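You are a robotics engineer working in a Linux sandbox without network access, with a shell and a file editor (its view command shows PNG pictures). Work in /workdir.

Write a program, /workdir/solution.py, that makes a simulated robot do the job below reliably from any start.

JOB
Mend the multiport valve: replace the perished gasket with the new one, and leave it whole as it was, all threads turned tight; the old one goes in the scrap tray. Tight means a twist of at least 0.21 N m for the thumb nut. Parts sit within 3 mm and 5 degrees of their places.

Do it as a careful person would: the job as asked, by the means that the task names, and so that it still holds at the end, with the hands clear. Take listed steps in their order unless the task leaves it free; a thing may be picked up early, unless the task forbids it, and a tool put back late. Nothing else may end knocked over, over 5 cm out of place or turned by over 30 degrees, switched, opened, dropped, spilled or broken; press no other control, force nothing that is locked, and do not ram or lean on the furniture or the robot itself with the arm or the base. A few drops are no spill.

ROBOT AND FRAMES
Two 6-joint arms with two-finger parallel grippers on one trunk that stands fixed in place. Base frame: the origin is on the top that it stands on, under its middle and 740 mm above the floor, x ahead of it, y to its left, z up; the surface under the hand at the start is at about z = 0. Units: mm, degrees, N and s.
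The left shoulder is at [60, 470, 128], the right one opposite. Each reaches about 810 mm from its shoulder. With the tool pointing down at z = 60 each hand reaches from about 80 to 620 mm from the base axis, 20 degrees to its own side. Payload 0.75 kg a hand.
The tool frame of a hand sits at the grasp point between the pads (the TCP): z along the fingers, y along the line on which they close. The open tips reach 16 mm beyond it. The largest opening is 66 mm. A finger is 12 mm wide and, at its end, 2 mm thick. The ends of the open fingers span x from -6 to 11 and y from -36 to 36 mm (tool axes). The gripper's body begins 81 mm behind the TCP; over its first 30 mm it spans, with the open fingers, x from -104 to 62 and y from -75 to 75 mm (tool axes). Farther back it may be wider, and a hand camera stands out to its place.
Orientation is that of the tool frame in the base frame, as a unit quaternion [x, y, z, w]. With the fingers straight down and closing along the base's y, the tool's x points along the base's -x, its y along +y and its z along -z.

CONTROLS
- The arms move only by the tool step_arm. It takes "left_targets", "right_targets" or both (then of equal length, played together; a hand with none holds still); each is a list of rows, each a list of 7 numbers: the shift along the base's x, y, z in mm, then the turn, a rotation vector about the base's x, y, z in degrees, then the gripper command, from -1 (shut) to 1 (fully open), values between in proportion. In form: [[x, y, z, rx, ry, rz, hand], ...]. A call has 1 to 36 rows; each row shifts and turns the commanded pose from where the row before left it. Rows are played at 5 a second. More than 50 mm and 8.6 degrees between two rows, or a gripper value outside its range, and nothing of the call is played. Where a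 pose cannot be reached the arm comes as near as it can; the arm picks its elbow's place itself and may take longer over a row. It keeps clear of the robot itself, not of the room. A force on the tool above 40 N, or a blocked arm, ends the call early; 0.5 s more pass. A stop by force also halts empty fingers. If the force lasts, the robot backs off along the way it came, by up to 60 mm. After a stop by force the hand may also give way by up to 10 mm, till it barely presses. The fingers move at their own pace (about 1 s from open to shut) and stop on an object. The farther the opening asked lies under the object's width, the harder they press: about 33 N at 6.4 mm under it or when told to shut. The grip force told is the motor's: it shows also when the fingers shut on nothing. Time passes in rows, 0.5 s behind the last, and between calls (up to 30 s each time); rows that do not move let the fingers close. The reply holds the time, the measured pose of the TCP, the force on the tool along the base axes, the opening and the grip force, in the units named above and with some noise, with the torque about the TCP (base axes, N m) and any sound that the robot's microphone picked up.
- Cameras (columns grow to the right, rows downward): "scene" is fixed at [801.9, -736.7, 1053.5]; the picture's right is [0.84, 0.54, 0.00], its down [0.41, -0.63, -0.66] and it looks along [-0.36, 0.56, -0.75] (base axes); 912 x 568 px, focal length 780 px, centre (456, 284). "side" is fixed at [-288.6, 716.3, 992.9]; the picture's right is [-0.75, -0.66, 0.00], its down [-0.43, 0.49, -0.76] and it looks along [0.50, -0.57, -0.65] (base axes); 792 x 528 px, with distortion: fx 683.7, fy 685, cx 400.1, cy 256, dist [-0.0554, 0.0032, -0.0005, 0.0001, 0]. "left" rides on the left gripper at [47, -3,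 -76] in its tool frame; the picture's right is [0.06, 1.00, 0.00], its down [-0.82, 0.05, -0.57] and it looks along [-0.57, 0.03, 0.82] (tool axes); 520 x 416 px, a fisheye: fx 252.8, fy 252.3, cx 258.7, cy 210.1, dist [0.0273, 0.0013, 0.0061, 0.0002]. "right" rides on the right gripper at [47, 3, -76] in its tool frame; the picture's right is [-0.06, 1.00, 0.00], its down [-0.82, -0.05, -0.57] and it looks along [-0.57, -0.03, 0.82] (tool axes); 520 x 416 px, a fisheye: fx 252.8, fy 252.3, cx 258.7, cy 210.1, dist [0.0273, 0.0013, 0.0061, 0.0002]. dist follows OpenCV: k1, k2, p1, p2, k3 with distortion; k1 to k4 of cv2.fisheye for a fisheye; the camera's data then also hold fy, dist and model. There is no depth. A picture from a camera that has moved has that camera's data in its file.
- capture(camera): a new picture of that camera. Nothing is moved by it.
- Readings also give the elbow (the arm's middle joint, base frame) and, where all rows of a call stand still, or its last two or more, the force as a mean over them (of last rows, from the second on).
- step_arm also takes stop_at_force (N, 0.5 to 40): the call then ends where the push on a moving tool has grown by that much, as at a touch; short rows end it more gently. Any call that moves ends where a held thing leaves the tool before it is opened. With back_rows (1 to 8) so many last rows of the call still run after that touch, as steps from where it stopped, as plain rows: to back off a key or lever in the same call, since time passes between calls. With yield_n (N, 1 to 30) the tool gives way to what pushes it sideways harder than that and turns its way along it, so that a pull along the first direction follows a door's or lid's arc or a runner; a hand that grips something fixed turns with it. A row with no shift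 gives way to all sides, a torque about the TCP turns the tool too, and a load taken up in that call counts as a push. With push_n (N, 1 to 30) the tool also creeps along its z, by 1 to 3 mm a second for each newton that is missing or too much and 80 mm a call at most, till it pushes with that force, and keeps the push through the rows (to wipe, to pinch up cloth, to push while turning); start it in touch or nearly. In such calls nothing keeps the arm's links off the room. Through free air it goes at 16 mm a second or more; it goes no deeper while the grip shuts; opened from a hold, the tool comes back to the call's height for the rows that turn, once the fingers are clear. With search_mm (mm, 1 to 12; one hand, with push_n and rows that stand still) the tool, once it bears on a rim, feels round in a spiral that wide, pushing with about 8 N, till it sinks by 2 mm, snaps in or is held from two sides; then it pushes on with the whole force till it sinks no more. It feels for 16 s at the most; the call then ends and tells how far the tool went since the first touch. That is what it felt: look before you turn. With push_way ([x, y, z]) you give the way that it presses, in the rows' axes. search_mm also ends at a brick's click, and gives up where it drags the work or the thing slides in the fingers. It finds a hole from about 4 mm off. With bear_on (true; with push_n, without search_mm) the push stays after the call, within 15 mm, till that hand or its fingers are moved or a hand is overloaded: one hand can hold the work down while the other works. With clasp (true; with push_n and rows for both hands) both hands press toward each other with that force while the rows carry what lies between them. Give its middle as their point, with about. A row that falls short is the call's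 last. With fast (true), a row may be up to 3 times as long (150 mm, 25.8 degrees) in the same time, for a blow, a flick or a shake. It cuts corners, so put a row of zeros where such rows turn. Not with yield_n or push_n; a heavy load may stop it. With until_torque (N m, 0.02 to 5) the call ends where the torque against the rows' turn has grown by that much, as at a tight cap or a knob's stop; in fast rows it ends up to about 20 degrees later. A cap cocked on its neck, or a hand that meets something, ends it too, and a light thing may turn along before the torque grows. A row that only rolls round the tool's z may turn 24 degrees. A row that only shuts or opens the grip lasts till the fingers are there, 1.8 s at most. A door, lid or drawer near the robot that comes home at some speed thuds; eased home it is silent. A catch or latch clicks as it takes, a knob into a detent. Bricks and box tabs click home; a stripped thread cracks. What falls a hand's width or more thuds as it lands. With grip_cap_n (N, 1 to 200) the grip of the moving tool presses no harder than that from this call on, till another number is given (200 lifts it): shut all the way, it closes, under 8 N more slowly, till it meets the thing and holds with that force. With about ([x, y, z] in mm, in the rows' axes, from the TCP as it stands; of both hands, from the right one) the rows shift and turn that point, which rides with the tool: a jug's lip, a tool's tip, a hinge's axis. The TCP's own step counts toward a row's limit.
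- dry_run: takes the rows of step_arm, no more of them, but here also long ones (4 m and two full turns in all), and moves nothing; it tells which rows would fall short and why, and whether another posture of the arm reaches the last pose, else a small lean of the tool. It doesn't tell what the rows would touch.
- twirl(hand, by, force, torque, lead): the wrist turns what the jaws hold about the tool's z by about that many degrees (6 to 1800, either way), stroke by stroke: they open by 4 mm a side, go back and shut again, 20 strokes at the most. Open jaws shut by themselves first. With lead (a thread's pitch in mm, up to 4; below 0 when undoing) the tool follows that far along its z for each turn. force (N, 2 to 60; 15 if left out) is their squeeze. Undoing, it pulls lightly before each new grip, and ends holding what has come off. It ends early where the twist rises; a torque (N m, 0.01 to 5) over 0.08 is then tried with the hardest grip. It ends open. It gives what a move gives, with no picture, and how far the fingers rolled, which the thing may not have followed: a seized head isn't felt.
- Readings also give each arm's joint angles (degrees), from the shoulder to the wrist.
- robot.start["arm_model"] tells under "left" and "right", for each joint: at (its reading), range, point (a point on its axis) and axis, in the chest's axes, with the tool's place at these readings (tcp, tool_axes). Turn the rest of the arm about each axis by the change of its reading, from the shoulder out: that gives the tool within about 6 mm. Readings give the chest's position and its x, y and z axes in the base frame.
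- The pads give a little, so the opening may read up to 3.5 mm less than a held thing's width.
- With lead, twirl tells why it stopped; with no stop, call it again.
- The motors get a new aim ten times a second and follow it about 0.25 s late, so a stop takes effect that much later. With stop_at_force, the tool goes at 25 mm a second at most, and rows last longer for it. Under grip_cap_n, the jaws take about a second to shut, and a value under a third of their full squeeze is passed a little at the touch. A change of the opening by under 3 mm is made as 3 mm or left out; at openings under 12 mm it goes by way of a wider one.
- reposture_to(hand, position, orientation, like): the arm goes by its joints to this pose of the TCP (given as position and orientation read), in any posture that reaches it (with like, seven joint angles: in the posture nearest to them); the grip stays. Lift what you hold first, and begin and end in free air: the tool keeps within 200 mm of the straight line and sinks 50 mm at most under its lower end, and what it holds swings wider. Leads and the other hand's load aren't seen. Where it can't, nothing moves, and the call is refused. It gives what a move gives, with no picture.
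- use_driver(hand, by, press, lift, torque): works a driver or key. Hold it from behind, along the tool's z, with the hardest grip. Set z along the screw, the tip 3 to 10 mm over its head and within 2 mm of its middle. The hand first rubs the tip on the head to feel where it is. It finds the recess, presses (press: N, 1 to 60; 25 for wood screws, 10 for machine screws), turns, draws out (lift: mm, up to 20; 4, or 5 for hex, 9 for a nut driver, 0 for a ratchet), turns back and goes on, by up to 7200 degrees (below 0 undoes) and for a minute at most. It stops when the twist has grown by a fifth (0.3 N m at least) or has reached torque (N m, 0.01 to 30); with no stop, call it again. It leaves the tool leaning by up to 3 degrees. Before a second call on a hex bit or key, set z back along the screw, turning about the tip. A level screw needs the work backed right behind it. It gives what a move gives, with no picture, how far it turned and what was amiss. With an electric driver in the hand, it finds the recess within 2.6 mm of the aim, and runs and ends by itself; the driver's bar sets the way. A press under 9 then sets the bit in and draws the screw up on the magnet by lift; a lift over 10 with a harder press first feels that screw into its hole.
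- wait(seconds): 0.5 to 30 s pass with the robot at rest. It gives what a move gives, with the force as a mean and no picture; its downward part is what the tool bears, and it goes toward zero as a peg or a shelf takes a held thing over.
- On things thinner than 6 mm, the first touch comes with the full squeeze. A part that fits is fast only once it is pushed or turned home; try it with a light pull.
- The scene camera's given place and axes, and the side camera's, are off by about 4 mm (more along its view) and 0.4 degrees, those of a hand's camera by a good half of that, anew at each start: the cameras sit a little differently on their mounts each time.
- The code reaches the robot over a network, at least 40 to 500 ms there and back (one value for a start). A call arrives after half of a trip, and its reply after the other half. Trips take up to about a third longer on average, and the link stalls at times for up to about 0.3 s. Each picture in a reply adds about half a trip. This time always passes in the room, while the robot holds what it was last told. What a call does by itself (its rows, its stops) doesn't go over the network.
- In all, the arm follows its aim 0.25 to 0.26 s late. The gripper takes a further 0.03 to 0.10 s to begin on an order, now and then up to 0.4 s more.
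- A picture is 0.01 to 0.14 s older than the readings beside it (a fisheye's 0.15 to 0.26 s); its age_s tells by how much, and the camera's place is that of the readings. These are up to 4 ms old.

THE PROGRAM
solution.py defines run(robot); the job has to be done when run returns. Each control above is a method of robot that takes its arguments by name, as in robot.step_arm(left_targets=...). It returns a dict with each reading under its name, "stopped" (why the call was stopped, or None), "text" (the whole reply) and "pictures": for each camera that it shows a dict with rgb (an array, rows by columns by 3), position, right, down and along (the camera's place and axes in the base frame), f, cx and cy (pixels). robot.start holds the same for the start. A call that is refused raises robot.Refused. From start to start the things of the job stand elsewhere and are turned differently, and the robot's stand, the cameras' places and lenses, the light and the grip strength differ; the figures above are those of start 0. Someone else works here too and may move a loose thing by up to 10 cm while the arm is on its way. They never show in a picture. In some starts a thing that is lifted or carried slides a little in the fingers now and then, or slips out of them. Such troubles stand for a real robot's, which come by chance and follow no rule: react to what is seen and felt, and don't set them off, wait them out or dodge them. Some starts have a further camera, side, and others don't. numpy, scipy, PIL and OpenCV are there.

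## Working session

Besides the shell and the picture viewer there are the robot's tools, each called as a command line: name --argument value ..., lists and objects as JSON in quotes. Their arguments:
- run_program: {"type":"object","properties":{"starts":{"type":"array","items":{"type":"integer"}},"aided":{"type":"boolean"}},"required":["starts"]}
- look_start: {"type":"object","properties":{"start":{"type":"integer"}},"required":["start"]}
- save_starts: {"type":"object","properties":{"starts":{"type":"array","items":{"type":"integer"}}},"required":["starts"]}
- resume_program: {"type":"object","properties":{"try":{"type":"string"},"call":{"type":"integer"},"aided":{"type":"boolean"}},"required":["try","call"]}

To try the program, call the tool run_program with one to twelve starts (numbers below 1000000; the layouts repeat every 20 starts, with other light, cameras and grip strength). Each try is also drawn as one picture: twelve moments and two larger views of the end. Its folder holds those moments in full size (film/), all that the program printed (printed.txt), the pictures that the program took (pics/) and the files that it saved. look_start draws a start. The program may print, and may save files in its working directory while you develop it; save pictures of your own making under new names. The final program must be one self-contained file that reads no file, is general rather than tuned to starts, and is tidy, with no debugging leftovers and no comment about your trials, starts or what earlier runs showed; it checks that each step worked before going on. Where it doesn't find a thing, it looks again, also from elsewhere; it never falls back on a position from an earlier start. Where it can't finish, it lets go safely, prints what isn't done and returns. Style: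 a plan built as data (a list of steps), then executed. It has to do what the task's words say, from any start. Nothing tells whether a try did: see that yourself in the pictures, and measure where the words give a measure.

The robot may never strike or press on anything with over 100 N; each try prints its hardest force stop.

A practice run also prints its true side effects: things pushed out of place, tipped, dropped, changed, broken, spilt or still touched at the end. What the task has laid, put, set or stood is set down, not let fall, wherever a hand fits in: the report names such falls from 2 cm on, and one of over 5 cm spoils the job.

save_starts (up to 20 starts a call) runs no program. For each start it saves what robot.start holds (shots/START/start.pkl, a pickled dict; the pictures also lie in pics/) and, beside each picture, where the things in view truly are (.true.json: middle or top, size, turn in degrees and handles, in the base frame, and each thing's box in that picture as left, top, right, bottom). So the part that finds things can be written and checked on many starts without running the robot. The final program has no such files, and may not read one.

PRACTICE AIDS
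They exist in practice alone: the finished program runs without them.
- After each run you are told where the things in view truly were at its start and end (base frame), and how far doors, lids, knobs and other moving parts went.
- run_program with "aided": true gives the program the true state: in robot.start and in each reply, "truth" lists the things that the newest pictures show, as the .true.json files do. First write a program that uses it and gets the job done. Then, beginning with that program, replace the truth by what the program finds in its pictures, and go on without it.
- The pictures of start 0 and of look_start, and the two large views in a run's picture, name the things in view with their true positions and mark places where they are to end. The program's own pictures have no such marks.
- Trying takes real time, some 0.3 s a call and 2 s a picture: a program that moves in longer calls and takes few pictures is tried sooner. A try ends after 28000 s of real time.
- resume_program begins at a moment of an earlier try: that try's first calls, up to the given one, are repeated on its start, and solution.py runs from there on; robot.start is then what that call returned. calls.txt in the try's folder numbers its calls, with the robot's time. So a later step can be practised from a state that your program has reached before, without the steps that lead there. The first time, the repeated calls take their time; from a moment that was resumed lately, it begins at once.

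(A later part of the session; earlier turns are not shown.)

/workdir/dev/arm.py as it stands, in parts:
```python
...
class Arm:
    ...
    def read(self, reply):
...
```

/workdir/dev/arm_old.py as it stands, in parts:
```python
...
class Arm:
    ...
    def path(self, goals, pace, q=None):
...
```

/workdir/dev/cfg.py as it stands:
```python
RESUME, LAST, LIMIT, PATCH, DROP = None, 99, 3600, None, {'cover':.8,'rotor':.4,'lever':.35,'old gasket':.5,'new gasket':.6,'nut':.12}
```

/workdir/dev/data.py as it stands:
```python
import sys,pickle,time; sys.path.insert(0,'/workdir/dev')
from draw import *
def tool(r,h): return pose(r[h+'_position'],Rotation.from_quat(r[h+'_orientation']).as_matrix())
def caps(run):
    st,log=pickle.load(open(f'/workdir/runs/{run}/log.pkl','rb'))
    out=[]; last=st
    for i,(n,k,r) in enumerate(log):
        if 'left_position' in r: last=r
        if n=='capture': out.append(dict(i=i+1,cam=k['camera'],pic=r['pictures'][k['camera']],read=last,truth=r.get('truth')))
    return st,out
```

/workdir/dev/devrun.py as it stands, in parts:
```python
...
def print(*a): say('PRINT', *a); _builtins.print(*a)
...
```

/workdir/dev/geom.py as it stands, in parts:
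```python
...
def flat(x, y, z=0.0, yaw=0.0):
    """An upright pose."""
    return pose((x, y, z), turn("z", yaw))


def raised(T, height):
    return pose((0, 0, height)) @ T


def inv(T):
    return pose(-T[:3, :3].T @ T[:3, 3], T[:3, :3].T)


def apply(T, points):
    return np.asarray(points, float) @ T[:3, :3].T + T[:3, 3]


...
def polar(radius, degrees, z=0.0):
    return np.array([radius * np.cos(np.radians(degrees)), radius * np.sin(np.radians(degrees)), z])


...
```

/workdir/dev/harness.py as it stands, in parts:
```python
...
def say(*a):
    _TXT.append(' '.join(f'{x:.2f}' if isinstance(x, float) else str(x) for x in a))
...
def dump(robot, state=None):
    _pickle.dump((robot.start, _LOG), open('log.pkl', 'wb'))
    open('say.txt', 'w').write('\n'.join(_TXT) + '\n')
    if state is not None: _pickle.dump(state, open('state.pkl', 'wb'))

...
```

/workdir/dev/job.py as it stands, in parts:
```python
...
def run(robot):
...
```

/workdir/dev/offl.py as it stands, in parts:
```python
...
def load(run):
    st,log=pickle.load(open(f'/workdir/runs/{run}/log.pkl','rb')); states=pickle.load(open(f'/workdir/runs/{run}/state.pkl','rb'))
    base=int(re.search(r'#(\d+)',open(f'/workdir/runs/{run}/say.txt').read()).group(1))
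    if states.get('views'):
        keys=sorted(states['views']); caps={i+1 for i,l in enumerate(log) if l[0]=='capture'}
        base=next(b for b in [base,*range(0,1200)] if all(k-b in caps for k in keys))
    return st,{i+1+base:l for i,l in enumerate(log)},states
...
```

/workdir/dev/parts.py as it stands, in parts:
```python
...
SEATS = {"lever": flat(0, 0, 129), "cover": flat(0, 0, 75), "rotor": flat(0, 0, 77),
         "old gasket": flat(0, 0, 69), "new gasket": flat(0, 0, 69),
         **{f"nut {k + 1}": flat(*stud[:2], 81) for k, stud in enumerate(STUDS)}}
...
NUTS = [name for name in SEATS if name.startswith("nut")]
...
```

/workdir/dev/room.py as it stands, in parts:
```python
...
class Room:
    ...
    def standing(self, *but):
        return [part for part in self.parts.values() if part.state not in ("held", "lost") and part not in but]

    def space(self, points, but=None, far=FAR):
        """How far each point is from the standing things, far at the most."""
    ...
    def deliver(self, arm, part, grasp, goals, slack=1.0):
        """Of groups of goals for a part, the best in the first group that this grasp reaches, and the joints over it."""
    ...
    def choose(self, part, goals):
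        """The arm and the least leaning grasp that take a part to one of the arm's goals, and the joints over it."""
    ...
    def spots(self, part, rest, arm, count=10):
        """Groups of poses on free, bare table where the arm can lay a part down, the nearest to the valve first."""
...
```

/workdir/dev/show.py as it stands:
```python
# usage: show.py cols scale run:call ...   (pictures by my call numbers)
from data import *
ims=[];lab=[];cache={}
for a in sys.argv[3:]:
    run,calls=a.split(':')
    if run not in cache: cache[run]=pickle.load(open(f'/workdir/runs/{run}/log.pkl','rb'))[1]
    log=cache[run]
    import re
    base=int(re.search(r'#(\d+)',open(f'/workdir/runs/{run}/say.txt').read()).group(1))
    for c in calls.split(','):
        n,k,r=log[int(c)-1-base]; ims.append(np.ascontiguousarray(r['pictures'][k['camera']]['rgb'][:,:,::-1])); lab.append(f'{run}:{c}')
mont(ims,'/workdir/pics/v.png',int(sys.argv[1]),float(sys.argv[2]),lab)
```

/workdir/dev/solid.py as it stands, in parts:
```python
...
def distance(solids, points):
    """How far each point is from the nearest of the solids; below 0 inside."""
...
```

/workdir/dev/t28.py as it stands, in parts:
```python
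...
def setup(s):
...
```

```bash
cd /workdir/dev; grep -v "sink" ../runs/038_start3/say.txt | grep -B14 -A6 -m1 "spot nut 2" | cut -c1-200; grep -v "sink" ../runs/026_start1/say.txt | grep -B8 -A10 -m1 "PRINT" | cut -c1-200
```

```text
#152 t=426    swing open yaw 130 turns 2.75 tq 0.00 off [ 0.2 -0.3 -0.  -0.  -0.2 -0. ] gap 42.20 F [-0.3, -0.4, -1.7] 
#154 t=437    swing shut yaw 460 turns 3.66 tq -0.04 off [ 0.1 -0.2 -0.3 -0.3 -0.1 -0. ] gap 27.20 F [-2.0, 7.5, -1.2] 
#156 t=447    swing open yaw 130 turns 3.66 tq -0.00 off [-2.1  1.  -1.   0.4  0.   0. ] gap 42.20 F [0.0, 0.1, -1.8] 
#159 t=458    swing shut yaw 460 turns 4.58 tq -0.01 off [-0.  -0.2 -1.1  0.1  0.4 -0. ] gap 27.50 F [-1.5, 6.1, -7.7] 
#161 t=469    swing open yaw 130 turns 4.58 tq -0.01 off [ 0.6  1.4  4.9 -0.4 -0.2  0. ] gap 42.20 F [-1.0, 5.1, -1.4] 
#165 t=482    swing shut yaw 460 turns 5.49 tq -0.03 off [-0.1  0.   0.7  0.1 -0.1  0. ] gap 27.50 F [-0.7, 2.6, -6.4] 
#167 t=492    swing open yaw 130 turns 5.49 tq -0.01 off [ 1.3  3.  -2.9  0.7  0.2  0. ] gap 41.60 F [1.0, -1.5, -2.7] 
#170 t=504    swing shut yaw 460 turns 6.41 tq 0.01 off [-1.9  2.7 -3.9  0.7  0.3 -0. ] gap 27.20 F [3.0, -5.5, -0.9] 
#172 t=510    swing open yaw 295 turns 6.41 tq -0.00 off [ 0.3 -1.3  2.8 -1.2 -0.1  0. ] gap 42.20 F [-2.8, 7.1, -1.2] 
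==== step 5 park ('nut 2',) #174 t=514 real 446 cpu 33
wide nut 2 0.01 2/0.01
#176 t=516 look left arm [-0.3  0.1 -0.1  0.   0.1  0. ] cover:130/0.90 rotor:33/0.85 new gasket:282/0.97 nut 1:31/0.90 nut 2:2/0.01 body:129/0.77
       nut 2 moved [ 0.1 -0.3  0.  -0.  -0.   0. ] at [210.3  80.   87. ] y-0 t0.0 true [118, 35, 23] y-105 t180 err [92.3 45.  87. ]
#178 t=520 look left arm [ 0.   0.1 -0.1 -0.  -0.  -0. ] cover:188/0.90 rotor:30/1.00 new gasket:211/0.94 nut 1:33/0.99 nut 3:40/0.88 body:199/0.90
#178 t=520 spot nut 2 [123.3  39.7  46.2] y180 t180 38 0.94 0.42 true [118, 35, 23] y-105 t180 err [5.2 4.6 0.2]
PRINT park nut 2: no grasp takes the nut 2 to its place
PRINT park nut 2: no grasp takes the nut 2 to its place
PRINT park nut 2: no grasp takes the nut 2 to its place
PRINT park nut 2: no grasp takes the nut 2 to its place
PRINT park nut 2: no grasp takes the nut 2 to its place
PRINT Not done from step 5
#218 t=634    swing open yaw 290 turns 5.12 tq -0.05 off [-0.2 -0.1 -0.   0.  -0.1  0. ] gap 41.60 F [3.5, 7.8, -1.1] 
#219 t=638    swing shut yaw 398 turns 5.42 tq -0.14 off [-3.2 -4.3  5.2 -0.7  0.6 -0. ] gap 25.90 F [-1.8, 0.4, -4.3] 
#220 t=642    swing open yaw 290 turns 5.42 tq -0.05 off [ 0.   0.1  0.1 -0.1  0.   0. ] gap 41.60 F [2.4, 8.2, -0.3] 
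#221 t=646    swing shut yaw 398 turns 5.72 tq -0.08 off [-3.2 -4.7  5.5 -0.7  0.6 -0. ] gap 25.50 F [-0.6, 0.8, -3.4] 
#222 t=650    swing open yaw 290 turns 5.72 tq -0.03 off [ 0.6 -0.   0.8  0.1 -0.1  0. ] gap 41.60 F [2.2, 7.9, -1.3] 
#223 t=654    swing shut yaw 399 turns 6.02 tq -0.02 off [-3.3 -3.4  2.6 -1.   0.2 -0. ] gap 25.50 F [-1.3, -3.0, -2.9] 
#224 t=658    swing open yaw 290 turns 6.02 tq -0.02 off [-0.2  0.3 -0.2 -0.   0.1  0. ] gap 42.30 F [1.9, 8.0, 0.0] 
#225 t=663    swing shut yaw 400 turns 6.33 tq 0.01 off [ 0.2  0.2  2.9  0.1  0.  -0. ] gap 0.00 F [-3.5, -10.7, -1.2] 
PRINT unscrew nut 3: the fingers have lost nut 3
==== step 7 park ('nut 3',) #228 t=667 real 418 cpu 17
wide nut 3 0.00 0.00
#230 t=671 look right arm [-1.4 -0.3  1.7  0.1  0.1  0. ] cover:124/0.76 rotor:11/0.80 new gasket:75/0.75 nut 3:0/0.00 tray:33/0.51 body:172/0.79
       nut 3 moved [-0.1  0.   0.2  0.  -0.  -0. ] at [100.7 -27.8  82.4] y0 t0.1 true [107, -42, 14] y64 t91 err [-6.4 14.2 91.4]
#232 t=674 look right arm [ 0.4  2.  -0.9 -0.1  0.2 -0.3] cover:153/0.86 rotor:16/0.69 nut 1:30/0.81 nut 2:31/0.79 tray:66/0.52 body:214/0.89
#232 t=674 spot nut 3 [117.7 -26.2   8.7] y-122 t80 23 0.74 0.52 true [107, -42, 14] y64 t91 err [-1.4 -3.4 -1.4]
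PRINT park nut 3: no grasp takes the nut 3 to its place
PRINT park nut 3: no grasp takes the nut 3 to its place
PRINT park nut 3: no grasp takes the nut 3 to its place
PRINT park nut 3: no grasp takes the nut 3 to its place
```

```bash
cd /workdir/dev; grep -E "spot old|INJECT old" ../runs/038_start{6,9,15}/say.txt | cut -c1-140 | awk -F: '{n[$1]++; if (n[$1]<4) print}'; python3 - <<'E'
import subprocess,re
args=[]
for s in (11,6,9,15):
    t=open(f'/workdir/runs/038_start{s}/say.txt').read(); t=t[t.index('INJECT old'):]
    cs=re.findall(r'#(\d+) t=\d+ spot old',t)[:2]; args.append(f'038_start{s}:'+','.join(cs))
print(args); subprocess.run(['python3','show.py','3','1',*args,'038_start1:415'])
E
```

```text
../runs/038_start6/say.txt:#311 t=891 INJECT old gasket 7 11 [ 209.6 -203.   113. ] gap 0.00
../runs/038_start6/say.txt:#316 t=900 spot old gasket none
../runs/038_start6/say.txt:#318 t=903 spot old gasket none
../runs/038_start9/say.txt:#349 t=936 INJECT old gasket 5 11 [ 156.8 -194.5  138.4] gap 0.00
../runs/038_start9/say.txt:#354 t=944 spot old gasket none
../runs/038_start9/say.txt:#356 t=947 spot old gasket none
../runs/038_start15/say.txt:#319 t=911 INJECT old gasket 9 13 [ 269.3 -284.2  112.6] gap 0.00
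../runs/038_start15/say.txt:#324 t=920 spot old gasket none
../runs/038_start15/say.txt:#326 t=923 spot old gasket none
['038_start11:309,313', '038_start6:316,318', '038_start9:354,356', '038_start15:324,326']
```

View /workdir/pics/v.png

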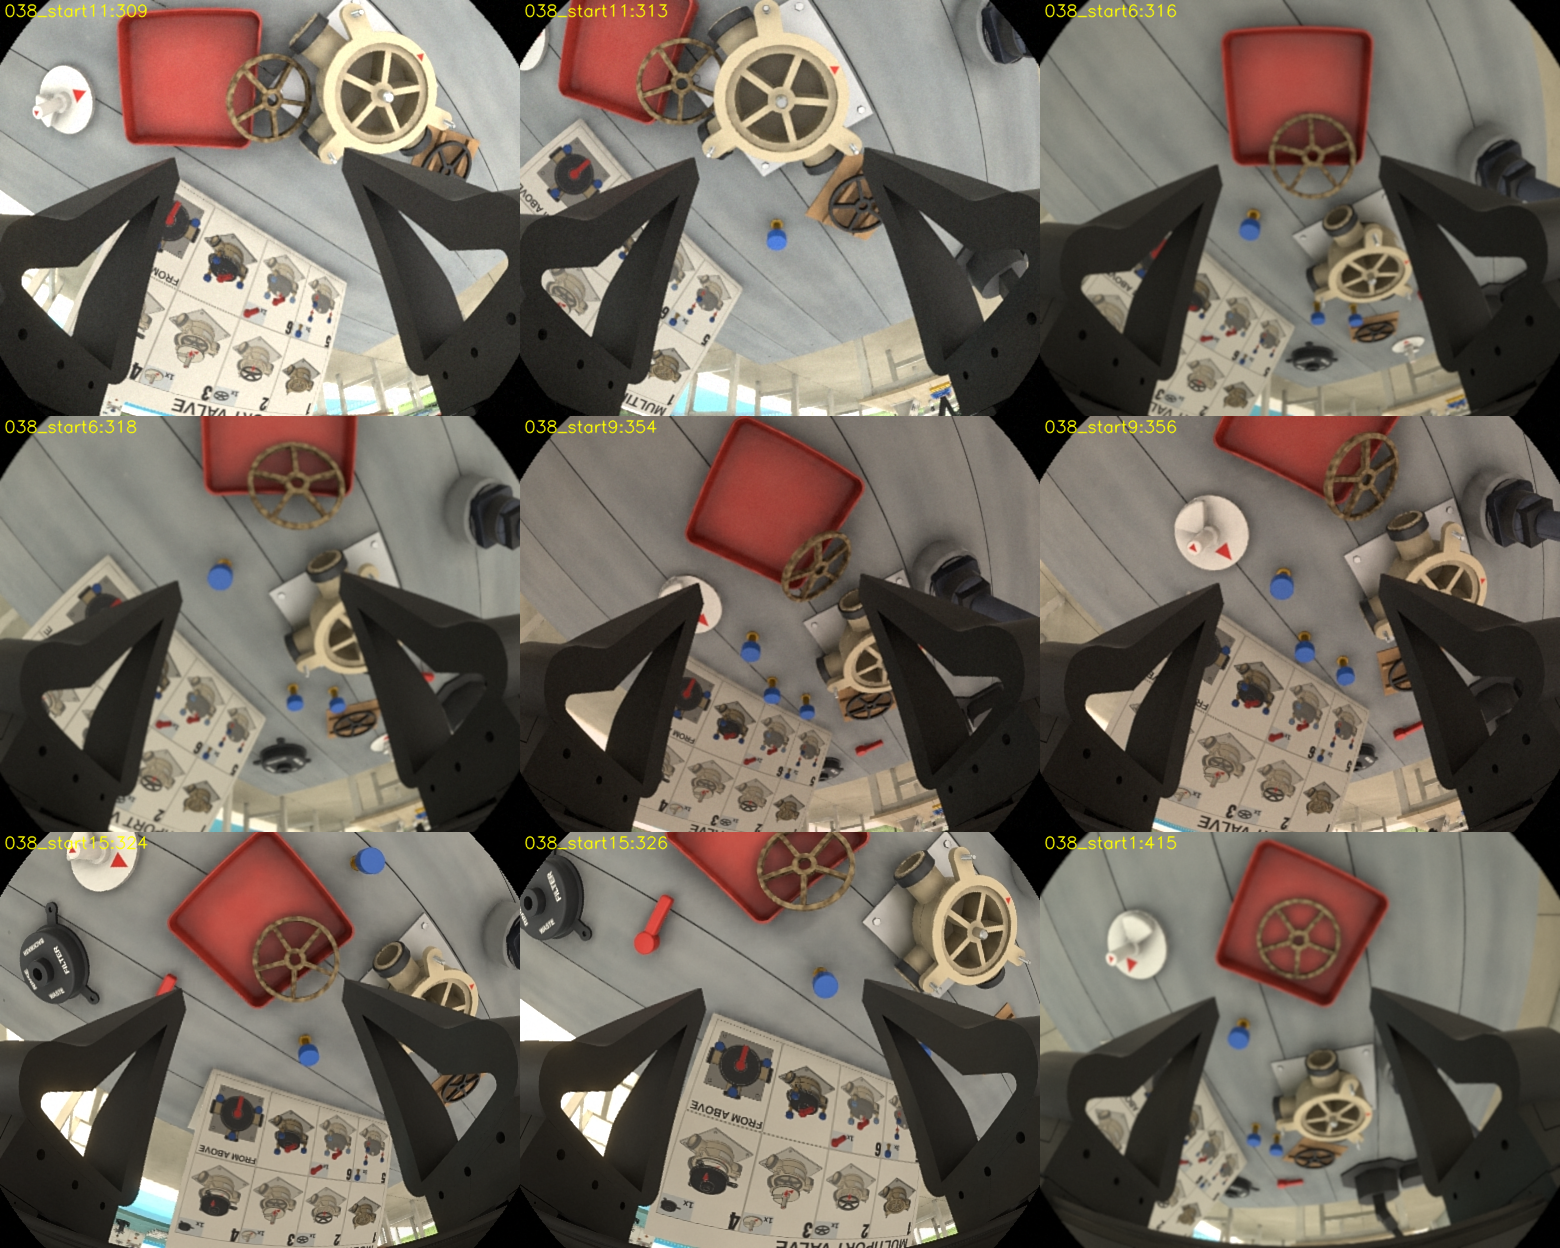

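```bash
cd /workdir/dev; export OMP_NUM_THREADS=1; cat > t42.py <<'E'
# nuts fallen from their studs, or moved from their parking places: which can be taken?
from t28 import *
import collections, room as RM
def cases(s,n=4):
    rng=np.random.default_rng(s); arms,room,P,V=setup(s); out=[]
    def scatter(part,home,lo,hi,k,tag):
        for _ in range(200):
            T=flat(*(home[:2,3]+polar(rng.uniform(lo,hi),rng.uniform(0,360))[:2]),0,rng.uniform(0,360))@part.kind.rests[k]
            if room.space(apply(T,part.kind.shell),part).min()>0.5:
                out.append((s,tag,part.name,k,T,{m:(p.T.copy(),p.state) for m,p in P.items()})); return
    for m in ['lever',*NUTS,'cover','rotor']:
        goals=lambda a:room.spots(P[m],P[m].kind.rests[0],a)
        if m in NUTS:
            P[m].T=raised(P[m].T,6)
            for k in (1,2,3): scatter(P[m],P[m].T,30,110,k,'stud')
        arm,g,q=room.choose(P[m],goals); P[m].T,P[m].state=room.deliver(arm,P[m],g,goals(arm),0.3)[0],'loose'
    P['old gasket'].T=raised(P['tray'].T,4); P['old gasket'].state='loose'
    for m in ['new gasket','rotor','cover',*NUTS,'lever']:
        for k in ((0,1,3) if m in NUTS else (0,0) if m!='new gasket' else ()): scatter(P[m],P[m].T,70,100,k,'park')
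        P[m].T,P[m].state=V@SEATS[m],'seated'
    return out
def test(case):
    s,tag,m,k,T,snap=case; arms,room,P,V=setup(s)
    for n,(t,st) in snap.items(): P[n].T,P[n].state=t,st
    p=P[m]; p.T,p.state=T,'loose'; t0=time.time()
    anywhere=lambda a:[[T]]
    c=room.choose(p,anywhere)
    gap=room.space(apply(T,p.kind.shell),p).min(); near=min(room.standing(p),key=lambda o:distance(o.kind.solids,apply(inv(o.T)@T,p.kind.shell)).min())
    return c is not None,gap,near.name,time.time()-t0
if __name__=='__main__':
    from multiprocessing import Pool; import os
    pool=Pool(2)
    if not os.path.exists('/tmp/c42.pkl'): pickle.dump(sum(pool.map(cases,range(20)),[]),open('/tmp/c42.pkl','wb'))
    cs=pickle.load(open('/tmp/c42.pkl','rb'))
    if len(sys.argv)>1: cs=[c for c,r in zip(cs,pickle.load(open('/tmp/r42.pkl','rb'))) if not r[0]]
    res=pool.map(test,cs,2)
    if len(sys.argv)==1: pickle.dump(res,open('/tmp/r42.pkl','wb'))
    st=collections.defaultdict(lambda:[0,0])
    for c,r in zip(cs,res): e=st[c[1],c[2][:3],c[3]]; e[0]+=not r[0]; e[1]+=1
    print(dict(st))
    print(' | '.join(f'{c[0]} {c[1][0]} {c[2]} k{c[3]} {c[4][:2,3]} {r[1]:.0f}:{r[2]}' for c,r in zip(cs,res) if not r[0] and c[1]=='park'))
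E
time python3 t42.py
```

```text
{('stud', 'nut', 1): [32, 60], ('stud', 'nut', 2): [25, 60], ('stud', 'nut', 3): [4, 60], ('park', 'rot', 0): [0, 40], ('park', 'cov', 0): [0, 40], ('park', 'nut', 0): [0, 60], ('park', 'nut', 1): [13, 60], ('park', 'nut', 3): [0, 60], ('park', 'lev', 0): [2, 40]}
1 p nut 1 k1 [250. 120.] 2:body | 2 p nut 3 k1 [369. -71.] 6:leaflet | 7 p nut 1 k1 [350. 123.] 2:body | 7 p nut 3 k1 [154. -67.] 3:body | 8 p nut 1 k1 [329. 232.] 10:nut 2 | 9 p nut 1 k1 [332. -49.] 2:nut 3 | 11 p lever k0 [ 108. -327.] 31:robot | 13 p nut 2 k1 [387.   7.] 15:body | 13 p nut 3 k1 [  81. -163.] 60:body | 14 p nut 1 k1 [ 220. -417.] 18:tray | 15 p nut 2 k1 [318.  -2.] 11:body | 15 p nut 3 k1 [ 393. -235.] 9:tray | 17 p nut 3 k1 [303. -25.] 4:body | 19 p nut 3 k1 [139. -39.] 15:body | 19 p lever k0 [141. 345.] 29:robot
real	2m31.770s
user	4m46.857s
sys	0m0.810s
```

```bash
cd /workdir; ls; ls dev; wc -l dev/*.py | tail -60; cat dev/mk.sh; cat dev/build.py
```

```text
dev
pics
runs
shots
solution.py
start0
D1.pkl
D2.pkl
arm.py
arm_old.py
arm_v3.py
base0.py
build.py
calib.py
calls.py
cfg.py
data.py
devrun.py
draw.py
ed.py
find.py
fingerfit.pkl
fingers.pkl
fit.py
fit_old.py
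fit_v3.py
geom.py
hand.py
hand_v1.py
harness.py
job.py
job_v1.py
job_v2.py
job_v3.py
job_v4.py
kin.pkl
lagan.py
lagan2.py
mk.sh
model0.py
model1.py
model2.py
mont.py
offl.py
ov.py
parts.py
room.py
room_v1.py
room_v2.py
room_v3.py
sets.pkl
show.py
sim_look.py
solid.py
solid_v3.py
t1.py
t10.py
t11.py
t12.py
t13.py
t14.py
t15.py
t16.py
t17.py
t2.py
t20.py
t21.py
t22.py
t23.py
t24.py
t25.py
t26.py
t27.py
t28.py
t29.py
t3.py
t30.py
t31.py
t32.py
t33.py
t34.py
t35.py
t36.py
t37.py
t38.py
t39.py
t4.py
t40.py
t41.py
t42.py
t5.py
t6.py
t7.py
t8.py
t9.py
tr.py
x1.py
x10.py
x11.py
x12.py
x2.py
x3.py
x4.py
x5.py
x6.py
x7.py
x8.py
x9.py
xcommon.py
   194 dev/room_v3.py
    12 dev/show.py
    33 dev/sim_look.py
   142 dev/solid.py
   142 dev/solid_v3.py
    20 dev/t1.py
    28 dev/t10.py
    29 dev/t11.py
    16 dev/t12.py
    18 dev/t13.py
    16 dev/t14.py
    29 dev/t15.py
     5 dev/t16.py
    21 dev/t17.py
    15 dev/t2.py
    32 dev/t20.py
    17 dev/t21.py
    20 dev/t22.py
    25 dev/t23.py
    20 dev/t24.py
     8 dev/t25.py
    11 dev/t26.py
    20 dev/t27.py
    31 dev/t28.py
    14 dev/t29.py
    11 dev/t3.py
     8 dev/t30.py
    21 dev/t31.py
    17 dev/t32.py
    13 dev/t33.py
    13 dev/t34.py
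    16 dev/t35.py
    35 dev/t36.py
    25 dev/t37.py
    33 dev/t38.py
    38 dev/t39.py
    31 dev/t4.py
    18 dev/t40.py
    13 dev/t41.py
    41 dev/t42.py
    53 dev/t5.py
    14 dev/t6.py
    44 dev/t7.py
    20 dev/t8.py
    27 dev/t9.py
    13 dev/tr.py
    19 dev/x1.py
    48 dev/x10.py
    42 dev/x11.py
    54 dev/x12.py
    20 dev/x2.py
    24 dev/x3.py
    38 dev/x4.py
    25 dev/x5.py
    34 dev/x6.py
    31 dev/x7.py
    25 dev/x8.py
    52 dev/x9.py
    31 dev/xcommon.py
  7461 total
#!/bin/bash
# usage: mk.sh LAST [RUN STEP]
cd /workdir
R=None; [ -n "$2" ] && R="('$2', $3)"
echo "RESUME, LAST, LIMIT, PATCH, DROP = $R, $1, ${LIMIT:-4000}, ${PATCH:-None}, ${DROP:-None}" > dev/cfg.py
python3 dev/build.py geom solid fit hand parts find arm room job harness cfg devrun && python3 -c "import solution"
[ -n "$2" ] && python3 -c "import pickle; print('call', pickle.load(open('/workdir/runs/$2/state.pkl','rb'))[$3]['call'])"
true
import sys,re
mods=sys.argv[1:]; out=[]
for k,m in enumerate(mods):
    s=open(f'/workdir/dev/{m}.py').read()
    s=re.sub(r'^from (geom|solid|fit|hand|arm|model\w*|parts|find|room|job) import \*\n','',s,flags=re.M)
    out.append(s.strip('\n'))
open('/workdir/solution.py','w').write('\n\n\n'.join(out)+'\n')
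```

```bash
cd /workdir/dev; cat geom.py solid.py fit.py
```

```text
from dataclasses import dataclass
from functools import partial

import cv2
import numpy as np
from scipy.spatial.transform import Rotation


# ---------------------------------------------------------------- poses

def pose(p=(0, 0, 0), R=None):
    """A 4 x 4 pose from a place and a rotation matrix."""
    T = np.eye(4)
    T[:3, 3] = p
    if R is not None:
        T[:3, :3] = R
    return T


def turn(axis, degrees):
    return cv2.Rodrigues(np.radians(degrees) * np.eye(3)["xyz".index(axis)])[0]


def flat(x, y, z=0.0, yaw=0.0):
    """An upright pose."""
    return pose((x, y, z), turn("z", yaw))


def raised(T, height):
    return pose((0, 0, height)) @ T


def inv(T):
    return pose(-T[:3, :3].T @ T[:3, 3], T[:3, :3].T)


def apply(T, points):
    return np.asarray(points, float) @ T[:3, :3].T + T[:3, 3]


def nudge(d):
    """The pose of a six-vector: a shift in mm and a rotation vector in degrees."""
    return pose(d[:3], cv2.Rodrigues(np.radians(np.asarray(d[3:6], float)))[0])


def twist(T):
    """The six-vector of a pose."""
    return np.r_[T[:3, 3], np.degrees(cv2.Rodrigues(T[:3, :3])[0][:, 0])]


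def yaw_of(T):
    return float(np.degrees(np.arctan2(T[1, 0], T[0, 0])))


def tilt_of(T):
    return float(np.degrees(np.arccos(np.clip(T[2, 2], -1, 1))))


def wrap(angle, period=360.0):
    return (angle + period / 2) % period - period / 2


def polar(radius, degrees, z=0.0):
    return np.array([radius * np.cos(np.radians(degrees)), radius * np.sin(np.radians(degrees)), z])


def norm(v):
    return float(np.linalg.norm(v))


# ---------------------------------------------------------------- pictures

class View:
    """A picture and its camera; T is the camera's pose in the base frame."""

    def __init__(self, picture):
        self.rgb = picture["rgb"].astype(np.float32)
        self.height, self.width = self.rgb.shape[:2]
        axes = np.array([picture["right"], picture["down"], picture["along"]], float).T
        self.T = pose(picture["position"], Rotation.from_matrix(axes).as_matrix())
        self.focal = np.array([picture["f"], picture.get("fy", picture["f"])], float)
        self.centre = np.array([picture["cx"], picture["cy"]], float) - 0.5
        self.fisheye = picture.get("model") == "fisheye"
        self.dist = np.array(picture.get("dist", np.zeros(5)), float)
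        self.clear = np.ones((self.height, self.width), np.uint8)
        self.likeness = None

    def _bend(self, r):
        """The lens's factor at an angle (fisheye) or a tangent (other lenses)."""
        k, r2 = self.dist, r * r
        if self.fisheye:
            return 1 + r2 * (k[0] + r2 * (k[1] + r2 * (k[2] + r2 * k[3])))
        return 1 + r2 * (k[0] + r2 * (k[1] + r2 * k[4]))

    def pixels(self, q):
        """Pixels of points given in the camera's frame."""
        side = np.hypot(q[:, 0], q[:, 1]) + 1e-9
        r = np.arctan2(side, q[:, 2]) if self.fisheye else np.minimum(side / np.maximum(q[:, 2], 1e-6), 1.5)
        return self.centre + self.focal * q[:, :2] * (r * self._bend(r) / side)[:, None]

    def rays(self, uv):
        """Unit rays through pixels, in the camera's frame."""
        xy = (np.asarray(uv, float) - self.centre) / self.focal
        seen = np.hypot(xy[:, 0], xy[:, 1]) + 1e-9
        r = seen
        for _ in range(6):
            r = seen / self._bend(r)
        angle = r if self.fisheye else np.arctan(r)
        return np.c_[xy * (np.sin(angle) / seen)[:, None], np.cos(angle)]

    def project(self, points):
        return self.pixels(apply(inv(self.T), np.atleast_2d(points)))

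    def hide(self, points):
        """Leave out of account the part of the picture that these points span."""
        local = apply(inv(self.T), points)
        uv = self.pixels(local[local[:, 2] > 5])
        if len(uv):
            cv2.fillConvexPoly(self.clear, cv2.convexHull(np.round(uv).astype(np.int32)), 0)

    def colours(self, uv, image=None):
        uv = np.asarray(uv, np.float32)
        grid = uv.reshape(len(uv), -1, 2)
        image = self.rgb if image is None else image
        out = cv2.remap(image, grid, None, cv2.INTER_LINEAR, borderMode=cv2.BORDER_REPLICATE)
        return out.reshape(uv.shape[:-1] + image.shape[2:])

    def shows(self, uv):
        """Which pixels lie in the picture and are not hidden by the hand."""
        u, v = np.round(uv[..., 0]).astype(int), np.round(uv[..., 1]).astype(int)
        inside = (u >= 2) & (u < self.width - 2) & (v >= 2) & (v < self.height - 2)
        return inside & (self.clear[np.clip(v, 0, self.height - 1), np.clip(u, 0, self.width - 1)] > 0)
from geom import *


# ---------------------------------------------------------------- solid models

PAINT = {"table": (140, 143, 145), "plate": (180, 180, 180), "beige": (178, 165, 138),
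         "black": (54, 56, 58), "blue": (52, 98, 185), "red": (192, 46, 42), "brass": (185, 135, 35),
         "steel": (190, 190, 190), "card": (165, 118, 76), "white": (225, 222, 210),
         "worn": (136, 116, 84), "pit": (68, 61, 50), "paper": (182, 177, 168)}
PAINTS = list(PAINT)
COLOURS = np.array(list(PAINT.values()), float)


def tube(paint, radius, z0, z1, at=(0, 0), bore=0.0, frame=np.eye(4), edges=True):
    """A cylinder, solid or bored, along the z of its frame."""
    return (True, frame @ pose((at[0], at[1], (z0 + z1) / 2)), (radius, bore, (z1 - z0) / 2), paint, edges)


def prism(paint, corners, z0, z1, frame=np.eye(4), edges=True):
    """An upright prism on a convex polygon, whose corners go round to the left."""
    corners = np.array(corners, float)
    middle = corners.mean(0)
    return (False, frame @ pose((*middle, (z0 + z1) / 2)), (corners - middle, (z1 - z0) / 2), paint, edges)


def block(paint, xs, ys, zs, frame=np.eye(4), edges=True):
    return prism(paint, [(xs[0], ys[0]), (xs[1], ys[0]), (xs[1], ys[1]), (xs[0], ys[1])], *zs, frame, edges)


def cast(solids, eye, rays):
    """Distance, paint and normal of what each ray meets first; the table lies at z = 0."""
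    count = len(rays)
    far = np.where(rays[:, 2] < -1e-3, -eye[2] / np.minimum(rays[:, 2], -1e-3), 1e5)
    paint = np.zeros(count, int)
    normal = np.tile([0.0, 0.0, 1.0], (count, 1))
    for round_, T, size, colour, _ in solids:
        to = T[:3, 3] - eye
        reach2 = size[-1] ** 2 + (size[0] ** 2 if round_ else (size[0] ** 2).sum(1).max())
        along = rays @ to
        near = np.flatnonzero(to @ to - along ** 2 <= reach2)
        if not len(near):
            continue
        o, d = -to @ T[:3, :3], rays[near] @ T[:3, :3]
        d = np.where(np.abs(d) < 1e-9, 1e-9, d)
        t, n = _hit_tube(o, d, *size) if round_ else _hit_prism(o, d, *size)
        first = (t > 0) & (t < far[near])
        near = near[first]
        far[near], paint[near], normal[near] = t[first], PAINTS.index(colour), n[first] @ T[:3, :3].T
    return far, paint, normal


def _normals(corners):
    sides = (np.roll(corners, -1, 0) - corners)[:, ::-1] * [1, -1]
    return sides / np.linalg.norm(sides, axis=1)[:, None]


def _hit_prism(o, d, corners, half):
    sides = _normals(corners)
    faces = np.vstack([np.c_[sides, np.zeros(len(sides))], [0, 0, 1], [0, 0, -1]])
    rate = d @ faces.T + 1e-12
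    t = (np.r_[(sides * corners).sum(1), half, half] - faces @ o) / rate
    enter, leave = np.where(rate < 0, t, -np.inf), np.where(rate > 0, t, np.inf)
    return np.where(enter.max(1) <= leave.min(1), enter.max(1), np.inf), faces[enter.argmax(1)]


def _hit_tube(o, d, radius, bore, half):
    t = (-np.sign(d[:, 2]) * half - o[2]) / d[:, 2]
    r = np.hypot(*(o[:2] + t[:, None] * d[:, :2]).T)
    t = np.where((r <= radius) & (r >= bore), t, np.inf)
    n = -np.sign(d) * [0, 0, 1]
    a, b = (d[:, :2] ** 2).sum(1), d[:, :2] @ o[:2]
    for wall, side in ((radius, -1), (bore, 1)):
        if wall > 0:
            disc = b * b - a * (o[:2] @ o[:2] - wall ** 2)
            tw = (-b + side * np.sqrt(np.maximum(disc, 0))) / a
            p = o + tw[:, None] * d
            hit = (disc > 0) & (np.abs(p[:, 2]) <= half) & (tw > 0) & (tw < t)
            t = np.where(hit, tw, t)
            n[hit] = -side * p[hit] * [1, 1, 0] / wall
    return t, n


def outline(solids, eye, step):
    """Points and tangents, about step mm apart, on the solids' edges as seen from eye."""
    points, tangents = [], []
    for round_, T, size, _, edges in solids:
        if not edges:
            continue
        p, t = [], []

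        def line(a, b):
            n = max(1, int(norm(b - a) / step + 0.37))
            p.append(a + (b - a) * ((np.arange(n) + 0.5) / n)[:, None])
            t.append(np.tile((b - a) / norm(b - a), (n, 1)))

        if round_:
            radius, bore, half = size
            o = (eye - T[:3, 3]) @ T[:3, :3]
            for r in (radius, bore) if bore else (radius,):
                a = np.linspace(0, 2 * np.pi, max(8, int(2 * np.pi * r / step + 0.37)), endpoint=False)
                for z in (half, -half):
                    p.append(np.c_[r * np.cos(a), r * np.sin(a), np.full(len(a), z)])
                    t.append(np.c_[-np.sin(a), np.cos(a), np.zeros(len(a))])
            spread = np.degrees(np.arccos(min(1.0, radius / (norm(o[:2]) + 1e-9))))
            for side in (-spread, spread):
                a = np.degrees(np.arctan2(o[1], o[0])) + side
                line(polar(radius, a, -half), polar(radius, a, half))
        else:
            corners, half = size
            for a, b in zip(corners, np.roll(corners, -1, 0)):
                line(np.r_[a, half], np.r_[b, half])
                if half > 0.2:
                    line(np.r_[a, -half], np.r_[b, -half])
                    line(np.r_[a, -half], np.r_[a, half])
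        points.append(apply(T, np.vstack(p)))
        tangents.append(np.vstack(t) @ T[:3, :3].T)
    return np.vstack(points), np.vstack(tangents)


def distance(solids, points):
    """How far each point is from the nearest of the solids; below 0 inside."""
    nearest = np.full(len(points), np.inf)
    for round_, T, size, _, _ in solids:
        p = (points - T[:3, 3]) @ T[:3, :3]
        if round_:
            r = np.hypot(p[:, 0], p[:, 1])
            side = np.maximum(r - size[0], size[1] - r) if size[1] else r - size[0]
        else:
            sides = _normals(size[0])
            side = (p[:, :2] @ sides.T - (sides * size[0]).sum(1)).max(1)
        end = np.abs(p[:, 2]) - size[-1]
        nearest = np.minimum(nearest, np.where((side > 0) & (end > 0), np.hypot(side, end), np.maximum(side, end)))
    return nearest


def shade(paint, normal):
    """The colour to expect of a surface: upright faces are darker than those that face up."""
    return COLOURS[paint] * (0.68 + 0.32 * normal[:, 2:3])


def placed(solids, T):
    return [(round_, T @ local, *rest) for round_, local, *rest in solids]
from solid import *


# ---------------------------------------------------------------- fitting models to pictures

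OPPONENT = np.array([[1, 1, 1], [1, 0, -1], [1, -2, 1]]) * np.array([[1 / 3], [0.9], [0.5]])


def tone(rgb):
    """Log brightness and two log colour ratios; their steps don't depend on light or colour cast."""
    return np.log(np.maximum(rgb, 0) + 14.0) @ OPPONENT.T


class Thing:
    """A model at a pose. doubt: how far off the pose may be, along and about the axes of a pivot in its frame."""

    def __init__(self, solids, T, doubt=None, edges=True, pivot=np.eye(4)):
        self.solids, self.T, self.pivot = solids, T.copy(), pivot
        self.edges = edges and any(solid[4] for solid in solids)
        self.doubt = None if doubt is None else np.array(doubt, float)
        self.due, self.seen, self.support = 0.0, 0, 0.0  # edge points that should show, that do, and the share


class Edges:
    """The model edges that a view should show, with the colours expected on their two sides."""

    def __init__(self, view, things, spacing=4.0):
        eye, to_camera = view.T[:3, 3], inv(view.T)
        world = [s for thing in things for s in placed(thing.solids, thing.T)]
        points, tangents, owner = [], [], []
        for k, thing in enumerate(things):
            if thing.edges:
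                away = max(norm(thing.T[:3, 3] + thing.T[:3, :3] @ thing.solids[-1][1][:3, 3] - eye), 60.0)
                p, t = outline(placed(thing.solids, thing.T), eye, spacing * away / view.focal[0])
                points.append(p), tangents.append(t), owner.append(np.full(len(p), k))
        points, tangents, owner = np.vstack(points), np.vstack(tangents), np.concatenate(owner)
        q = apply(to_camera, points)
        uv = view.pixels(q)
        way = view.pixels(apply(to_camera, points + 0.05 * tangents)) - uv
        length = np.linalg.norm(way, axis=1)
        away = np.linalg.norm(q, axis=1)
        normal = way[:, ::-1] * [1, -1] / (length[:, None] + 1e-12)
        keep = (q[:, 2] > 5) & (length * away / view.focal[0] > 0.012)
        keep &= view.shows(uv + 3 * normal) & view.shows(uv - 3 * normal)
        keep[keep] = cast(world, eye, (points[keep] - eye) / away[keep, None])[0] > away[keep] - 0.25
        index = np.flatnonzero(keep)
        sides = np.vstack([uv[index] + s * normal[index] for s in (-2.0, -0.4, 0.4, 2.0)])
        _, paint, facing = cast(world, eye, view.rays(sides) @ view.T[:3, :3].T)
        far_a, a, b, far_b = np.split(tone(shade(paint, facing)), 4)
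        size = np.linalg.norm(b - a, axis=1)
        clean = np.linalg.norm(far_a - a, axis=1) + np.linalg.norm(far_b - b, axis=1) < 0.45 * size
        good = (size > 0.12) & clean
        index = index[good]
        self.points, self.uv, self.normal, self.owner = points[index], uv[index], normal[index], owner[index]
        self.step = (far_b - far_a)[good]

    def response(self, before, after):
        """From 0 to 1: how like the expected step the one from before to after is.

        Shadows change brightness, so that counts less where there is a change of hue to go by.
        """
        weights = np.ones_like(self.step)
        weights[:, 0] = np.hypot(1, np.linalg.norm(self.step[:, 1:], axis=1) / 0.25).clip(1, 2) ** -1
        step, d = self.step * weights, (after - before) * weights[:, None]
        size = np.linalg.norm(step, axis=1)[:, None]
        along = np.einsum("nkc,nc->nk", d, step) / size
        across = np.sqrt(np.maximum((d * d).sum(2) - along ** 2, 0))
        return np.clip((along - 0.7 * across) / (0.5 * size + 0.04), 0, 1)

    def match(self, view, reach):
        """For each edge point, how far along its normal the picture's edge lies, and a weight."""
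        offsets = np.arange(-reach - 3, reach + 3.01, 0.5)
        line = self.uv[:, None] + offsets[None, :, None] * self.normal[:, None]
        across = self.normal[:, None, ::-1] * [1, -1]
        rgb = sum(view.colours(line + k * across) for k in (-1.0, 0.0, 1.0)) / 3
        tones = tone(rgb)
        before, after = (tones[:, 1:-11] + tones[:, 2:-10]) / 2, (tones[:, 10:-2] + tones[:, 11:-1]) / 2
        like = self.response(before, after) * view.shows(line[:, 6:-6])
        change = rgb[:, 10:-2] - rgb[:, 2:-10]
        change /= np.linalg.norm(change, axis=2, keepdims=True) + 1e-6
        slopes = [((rgb[:, 7 + k:len(offsets) - 5 + k] - rgb[:, 5 + k:len(offsets) - 7 + k]) * change).sum(2)
                  for k in (-1, 0, 1)]
        peak = (slopes[1] >= slopes[0]) & (slopes[1] > slopes[2]) & (slopes[1] > 1.5)
        middle = offsets[6:-6]
        score = like * peak * (1 - 0.5 * (middle / (reach + 0.5)) ** 2) * slopes[1].clip(0) ** 0.25
        rows, best = np.arange(len(score)), score.argmax(1)
        lo, mid, hi = (s[rows, best] for s in slopes)
        fine = 0.25 * (hi - lo) / np.maximum(2 * mid - lo - hi, 1e-6)
        weight = np.where(score[rows, best] > 0, like[rows, best] * np.clip(mid / 12, 0, 1), 0)
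        return middle[best] + np.clip(fine, -0.5, 0.5), weight


def fit(view, things, doubt=None, reaches=(6, 4, 2.5, 2), pivot=np.eye(4), spacing=4.0):
    """Move the camera (by doubt, about pivot in its frame) and the doubtful things onto the picture's edges."""
    loose = [k for k, thing in enumerate(things) if thing.doubt is not None]
    doubts = np.concatenate([np.full(6, 1e-6) if doubt is None else np.array(doubt, float)]
                            + [things[k].doubt for k in loose]).clip(1e-6)
    home = [view.T @ pivot] + [things[k].T @ things[k].pivot for k in loose]
    x, back = np.zeros(len(doubts)), inv(pivot)
    info = np.diag(doubts ** -2.0)
    for reach in reaches:
        edges = Edges(view, things, spacing)
        if len(edges.uv) < 8:
            return None
        offset, weight = edges.match(view, reach)
        goal = (edges.uv * edges.normal).sum(1) + offset
        mine = [edges.owner == k for k in loose]
        local = [apply(inv(things[k].T @ things[k].pivot), edges.points[m]) for k, m in zip(loose, mine)]

        def misfit(x):
            points = edges.points.copy()
            for j, m in enumerate(mine):
                points[m] = apply(home[j + 1] @ nudge(x[6 * j + 6:6 * j + 12]), local[j])
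            uv = view.pixels(apply(inv(home[0] @ nudge(x[:6]) @ back), points))
            return (uv * edges.normal).sum(1) - goal

        r = misfit(x)
        J = np.zeros((len(r), len(x)))
        for i in np.flatnonzero(doubts > 1e-5):
            J[:, i] = (misfit(x + 0.01 * np.eye(len(x))[i]) - r) / 0.01
        dx = np.zeros(len(x))
        for scale in np.geomspace(reach, max(0.25 * reach, 0.6), 6):
            w = weight / (1 + ((r + J @ dx) / scale) ** 2) ** 2 / max(scale, 1.0) ** 2
            info = J.T @ (J * w[:, None]) + np.diag(doubts ** -2.0)
            dx = -np.linalg.solve(info, J.T @ (w * r) + x / doubts ** 2)
        x = x + dx
        view.T = home[0] @ nudge(x[:6]) @ back
        for j, k in enumerate(loose):
            things[k].T = home[j + 1] @ nudge(x[6 * j + 6:6 * j + 12]) @ inv(things[k].pivot)
    edges.miss, edges.weight = r + J @ dx, weight
    agree = (np.abs(edges.miss) < 1.0) & (weight > 0.15)
    contrast = np.minimum(np.linalg.norm(edges.step, axis=1) / 0.6, 1) ** 2
    view.covariance = np.linalg.inv(info)[:6, :6]
    for k, thing in enumerate(things):
        mine = edges.owner == k
        thing.due, thing.seen = contrast[mine].sum(), int(agree[mine].sum())
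        thing.support = contrast[mine & agree].sum() / max(thing.due, 1.0)
    return edges
```

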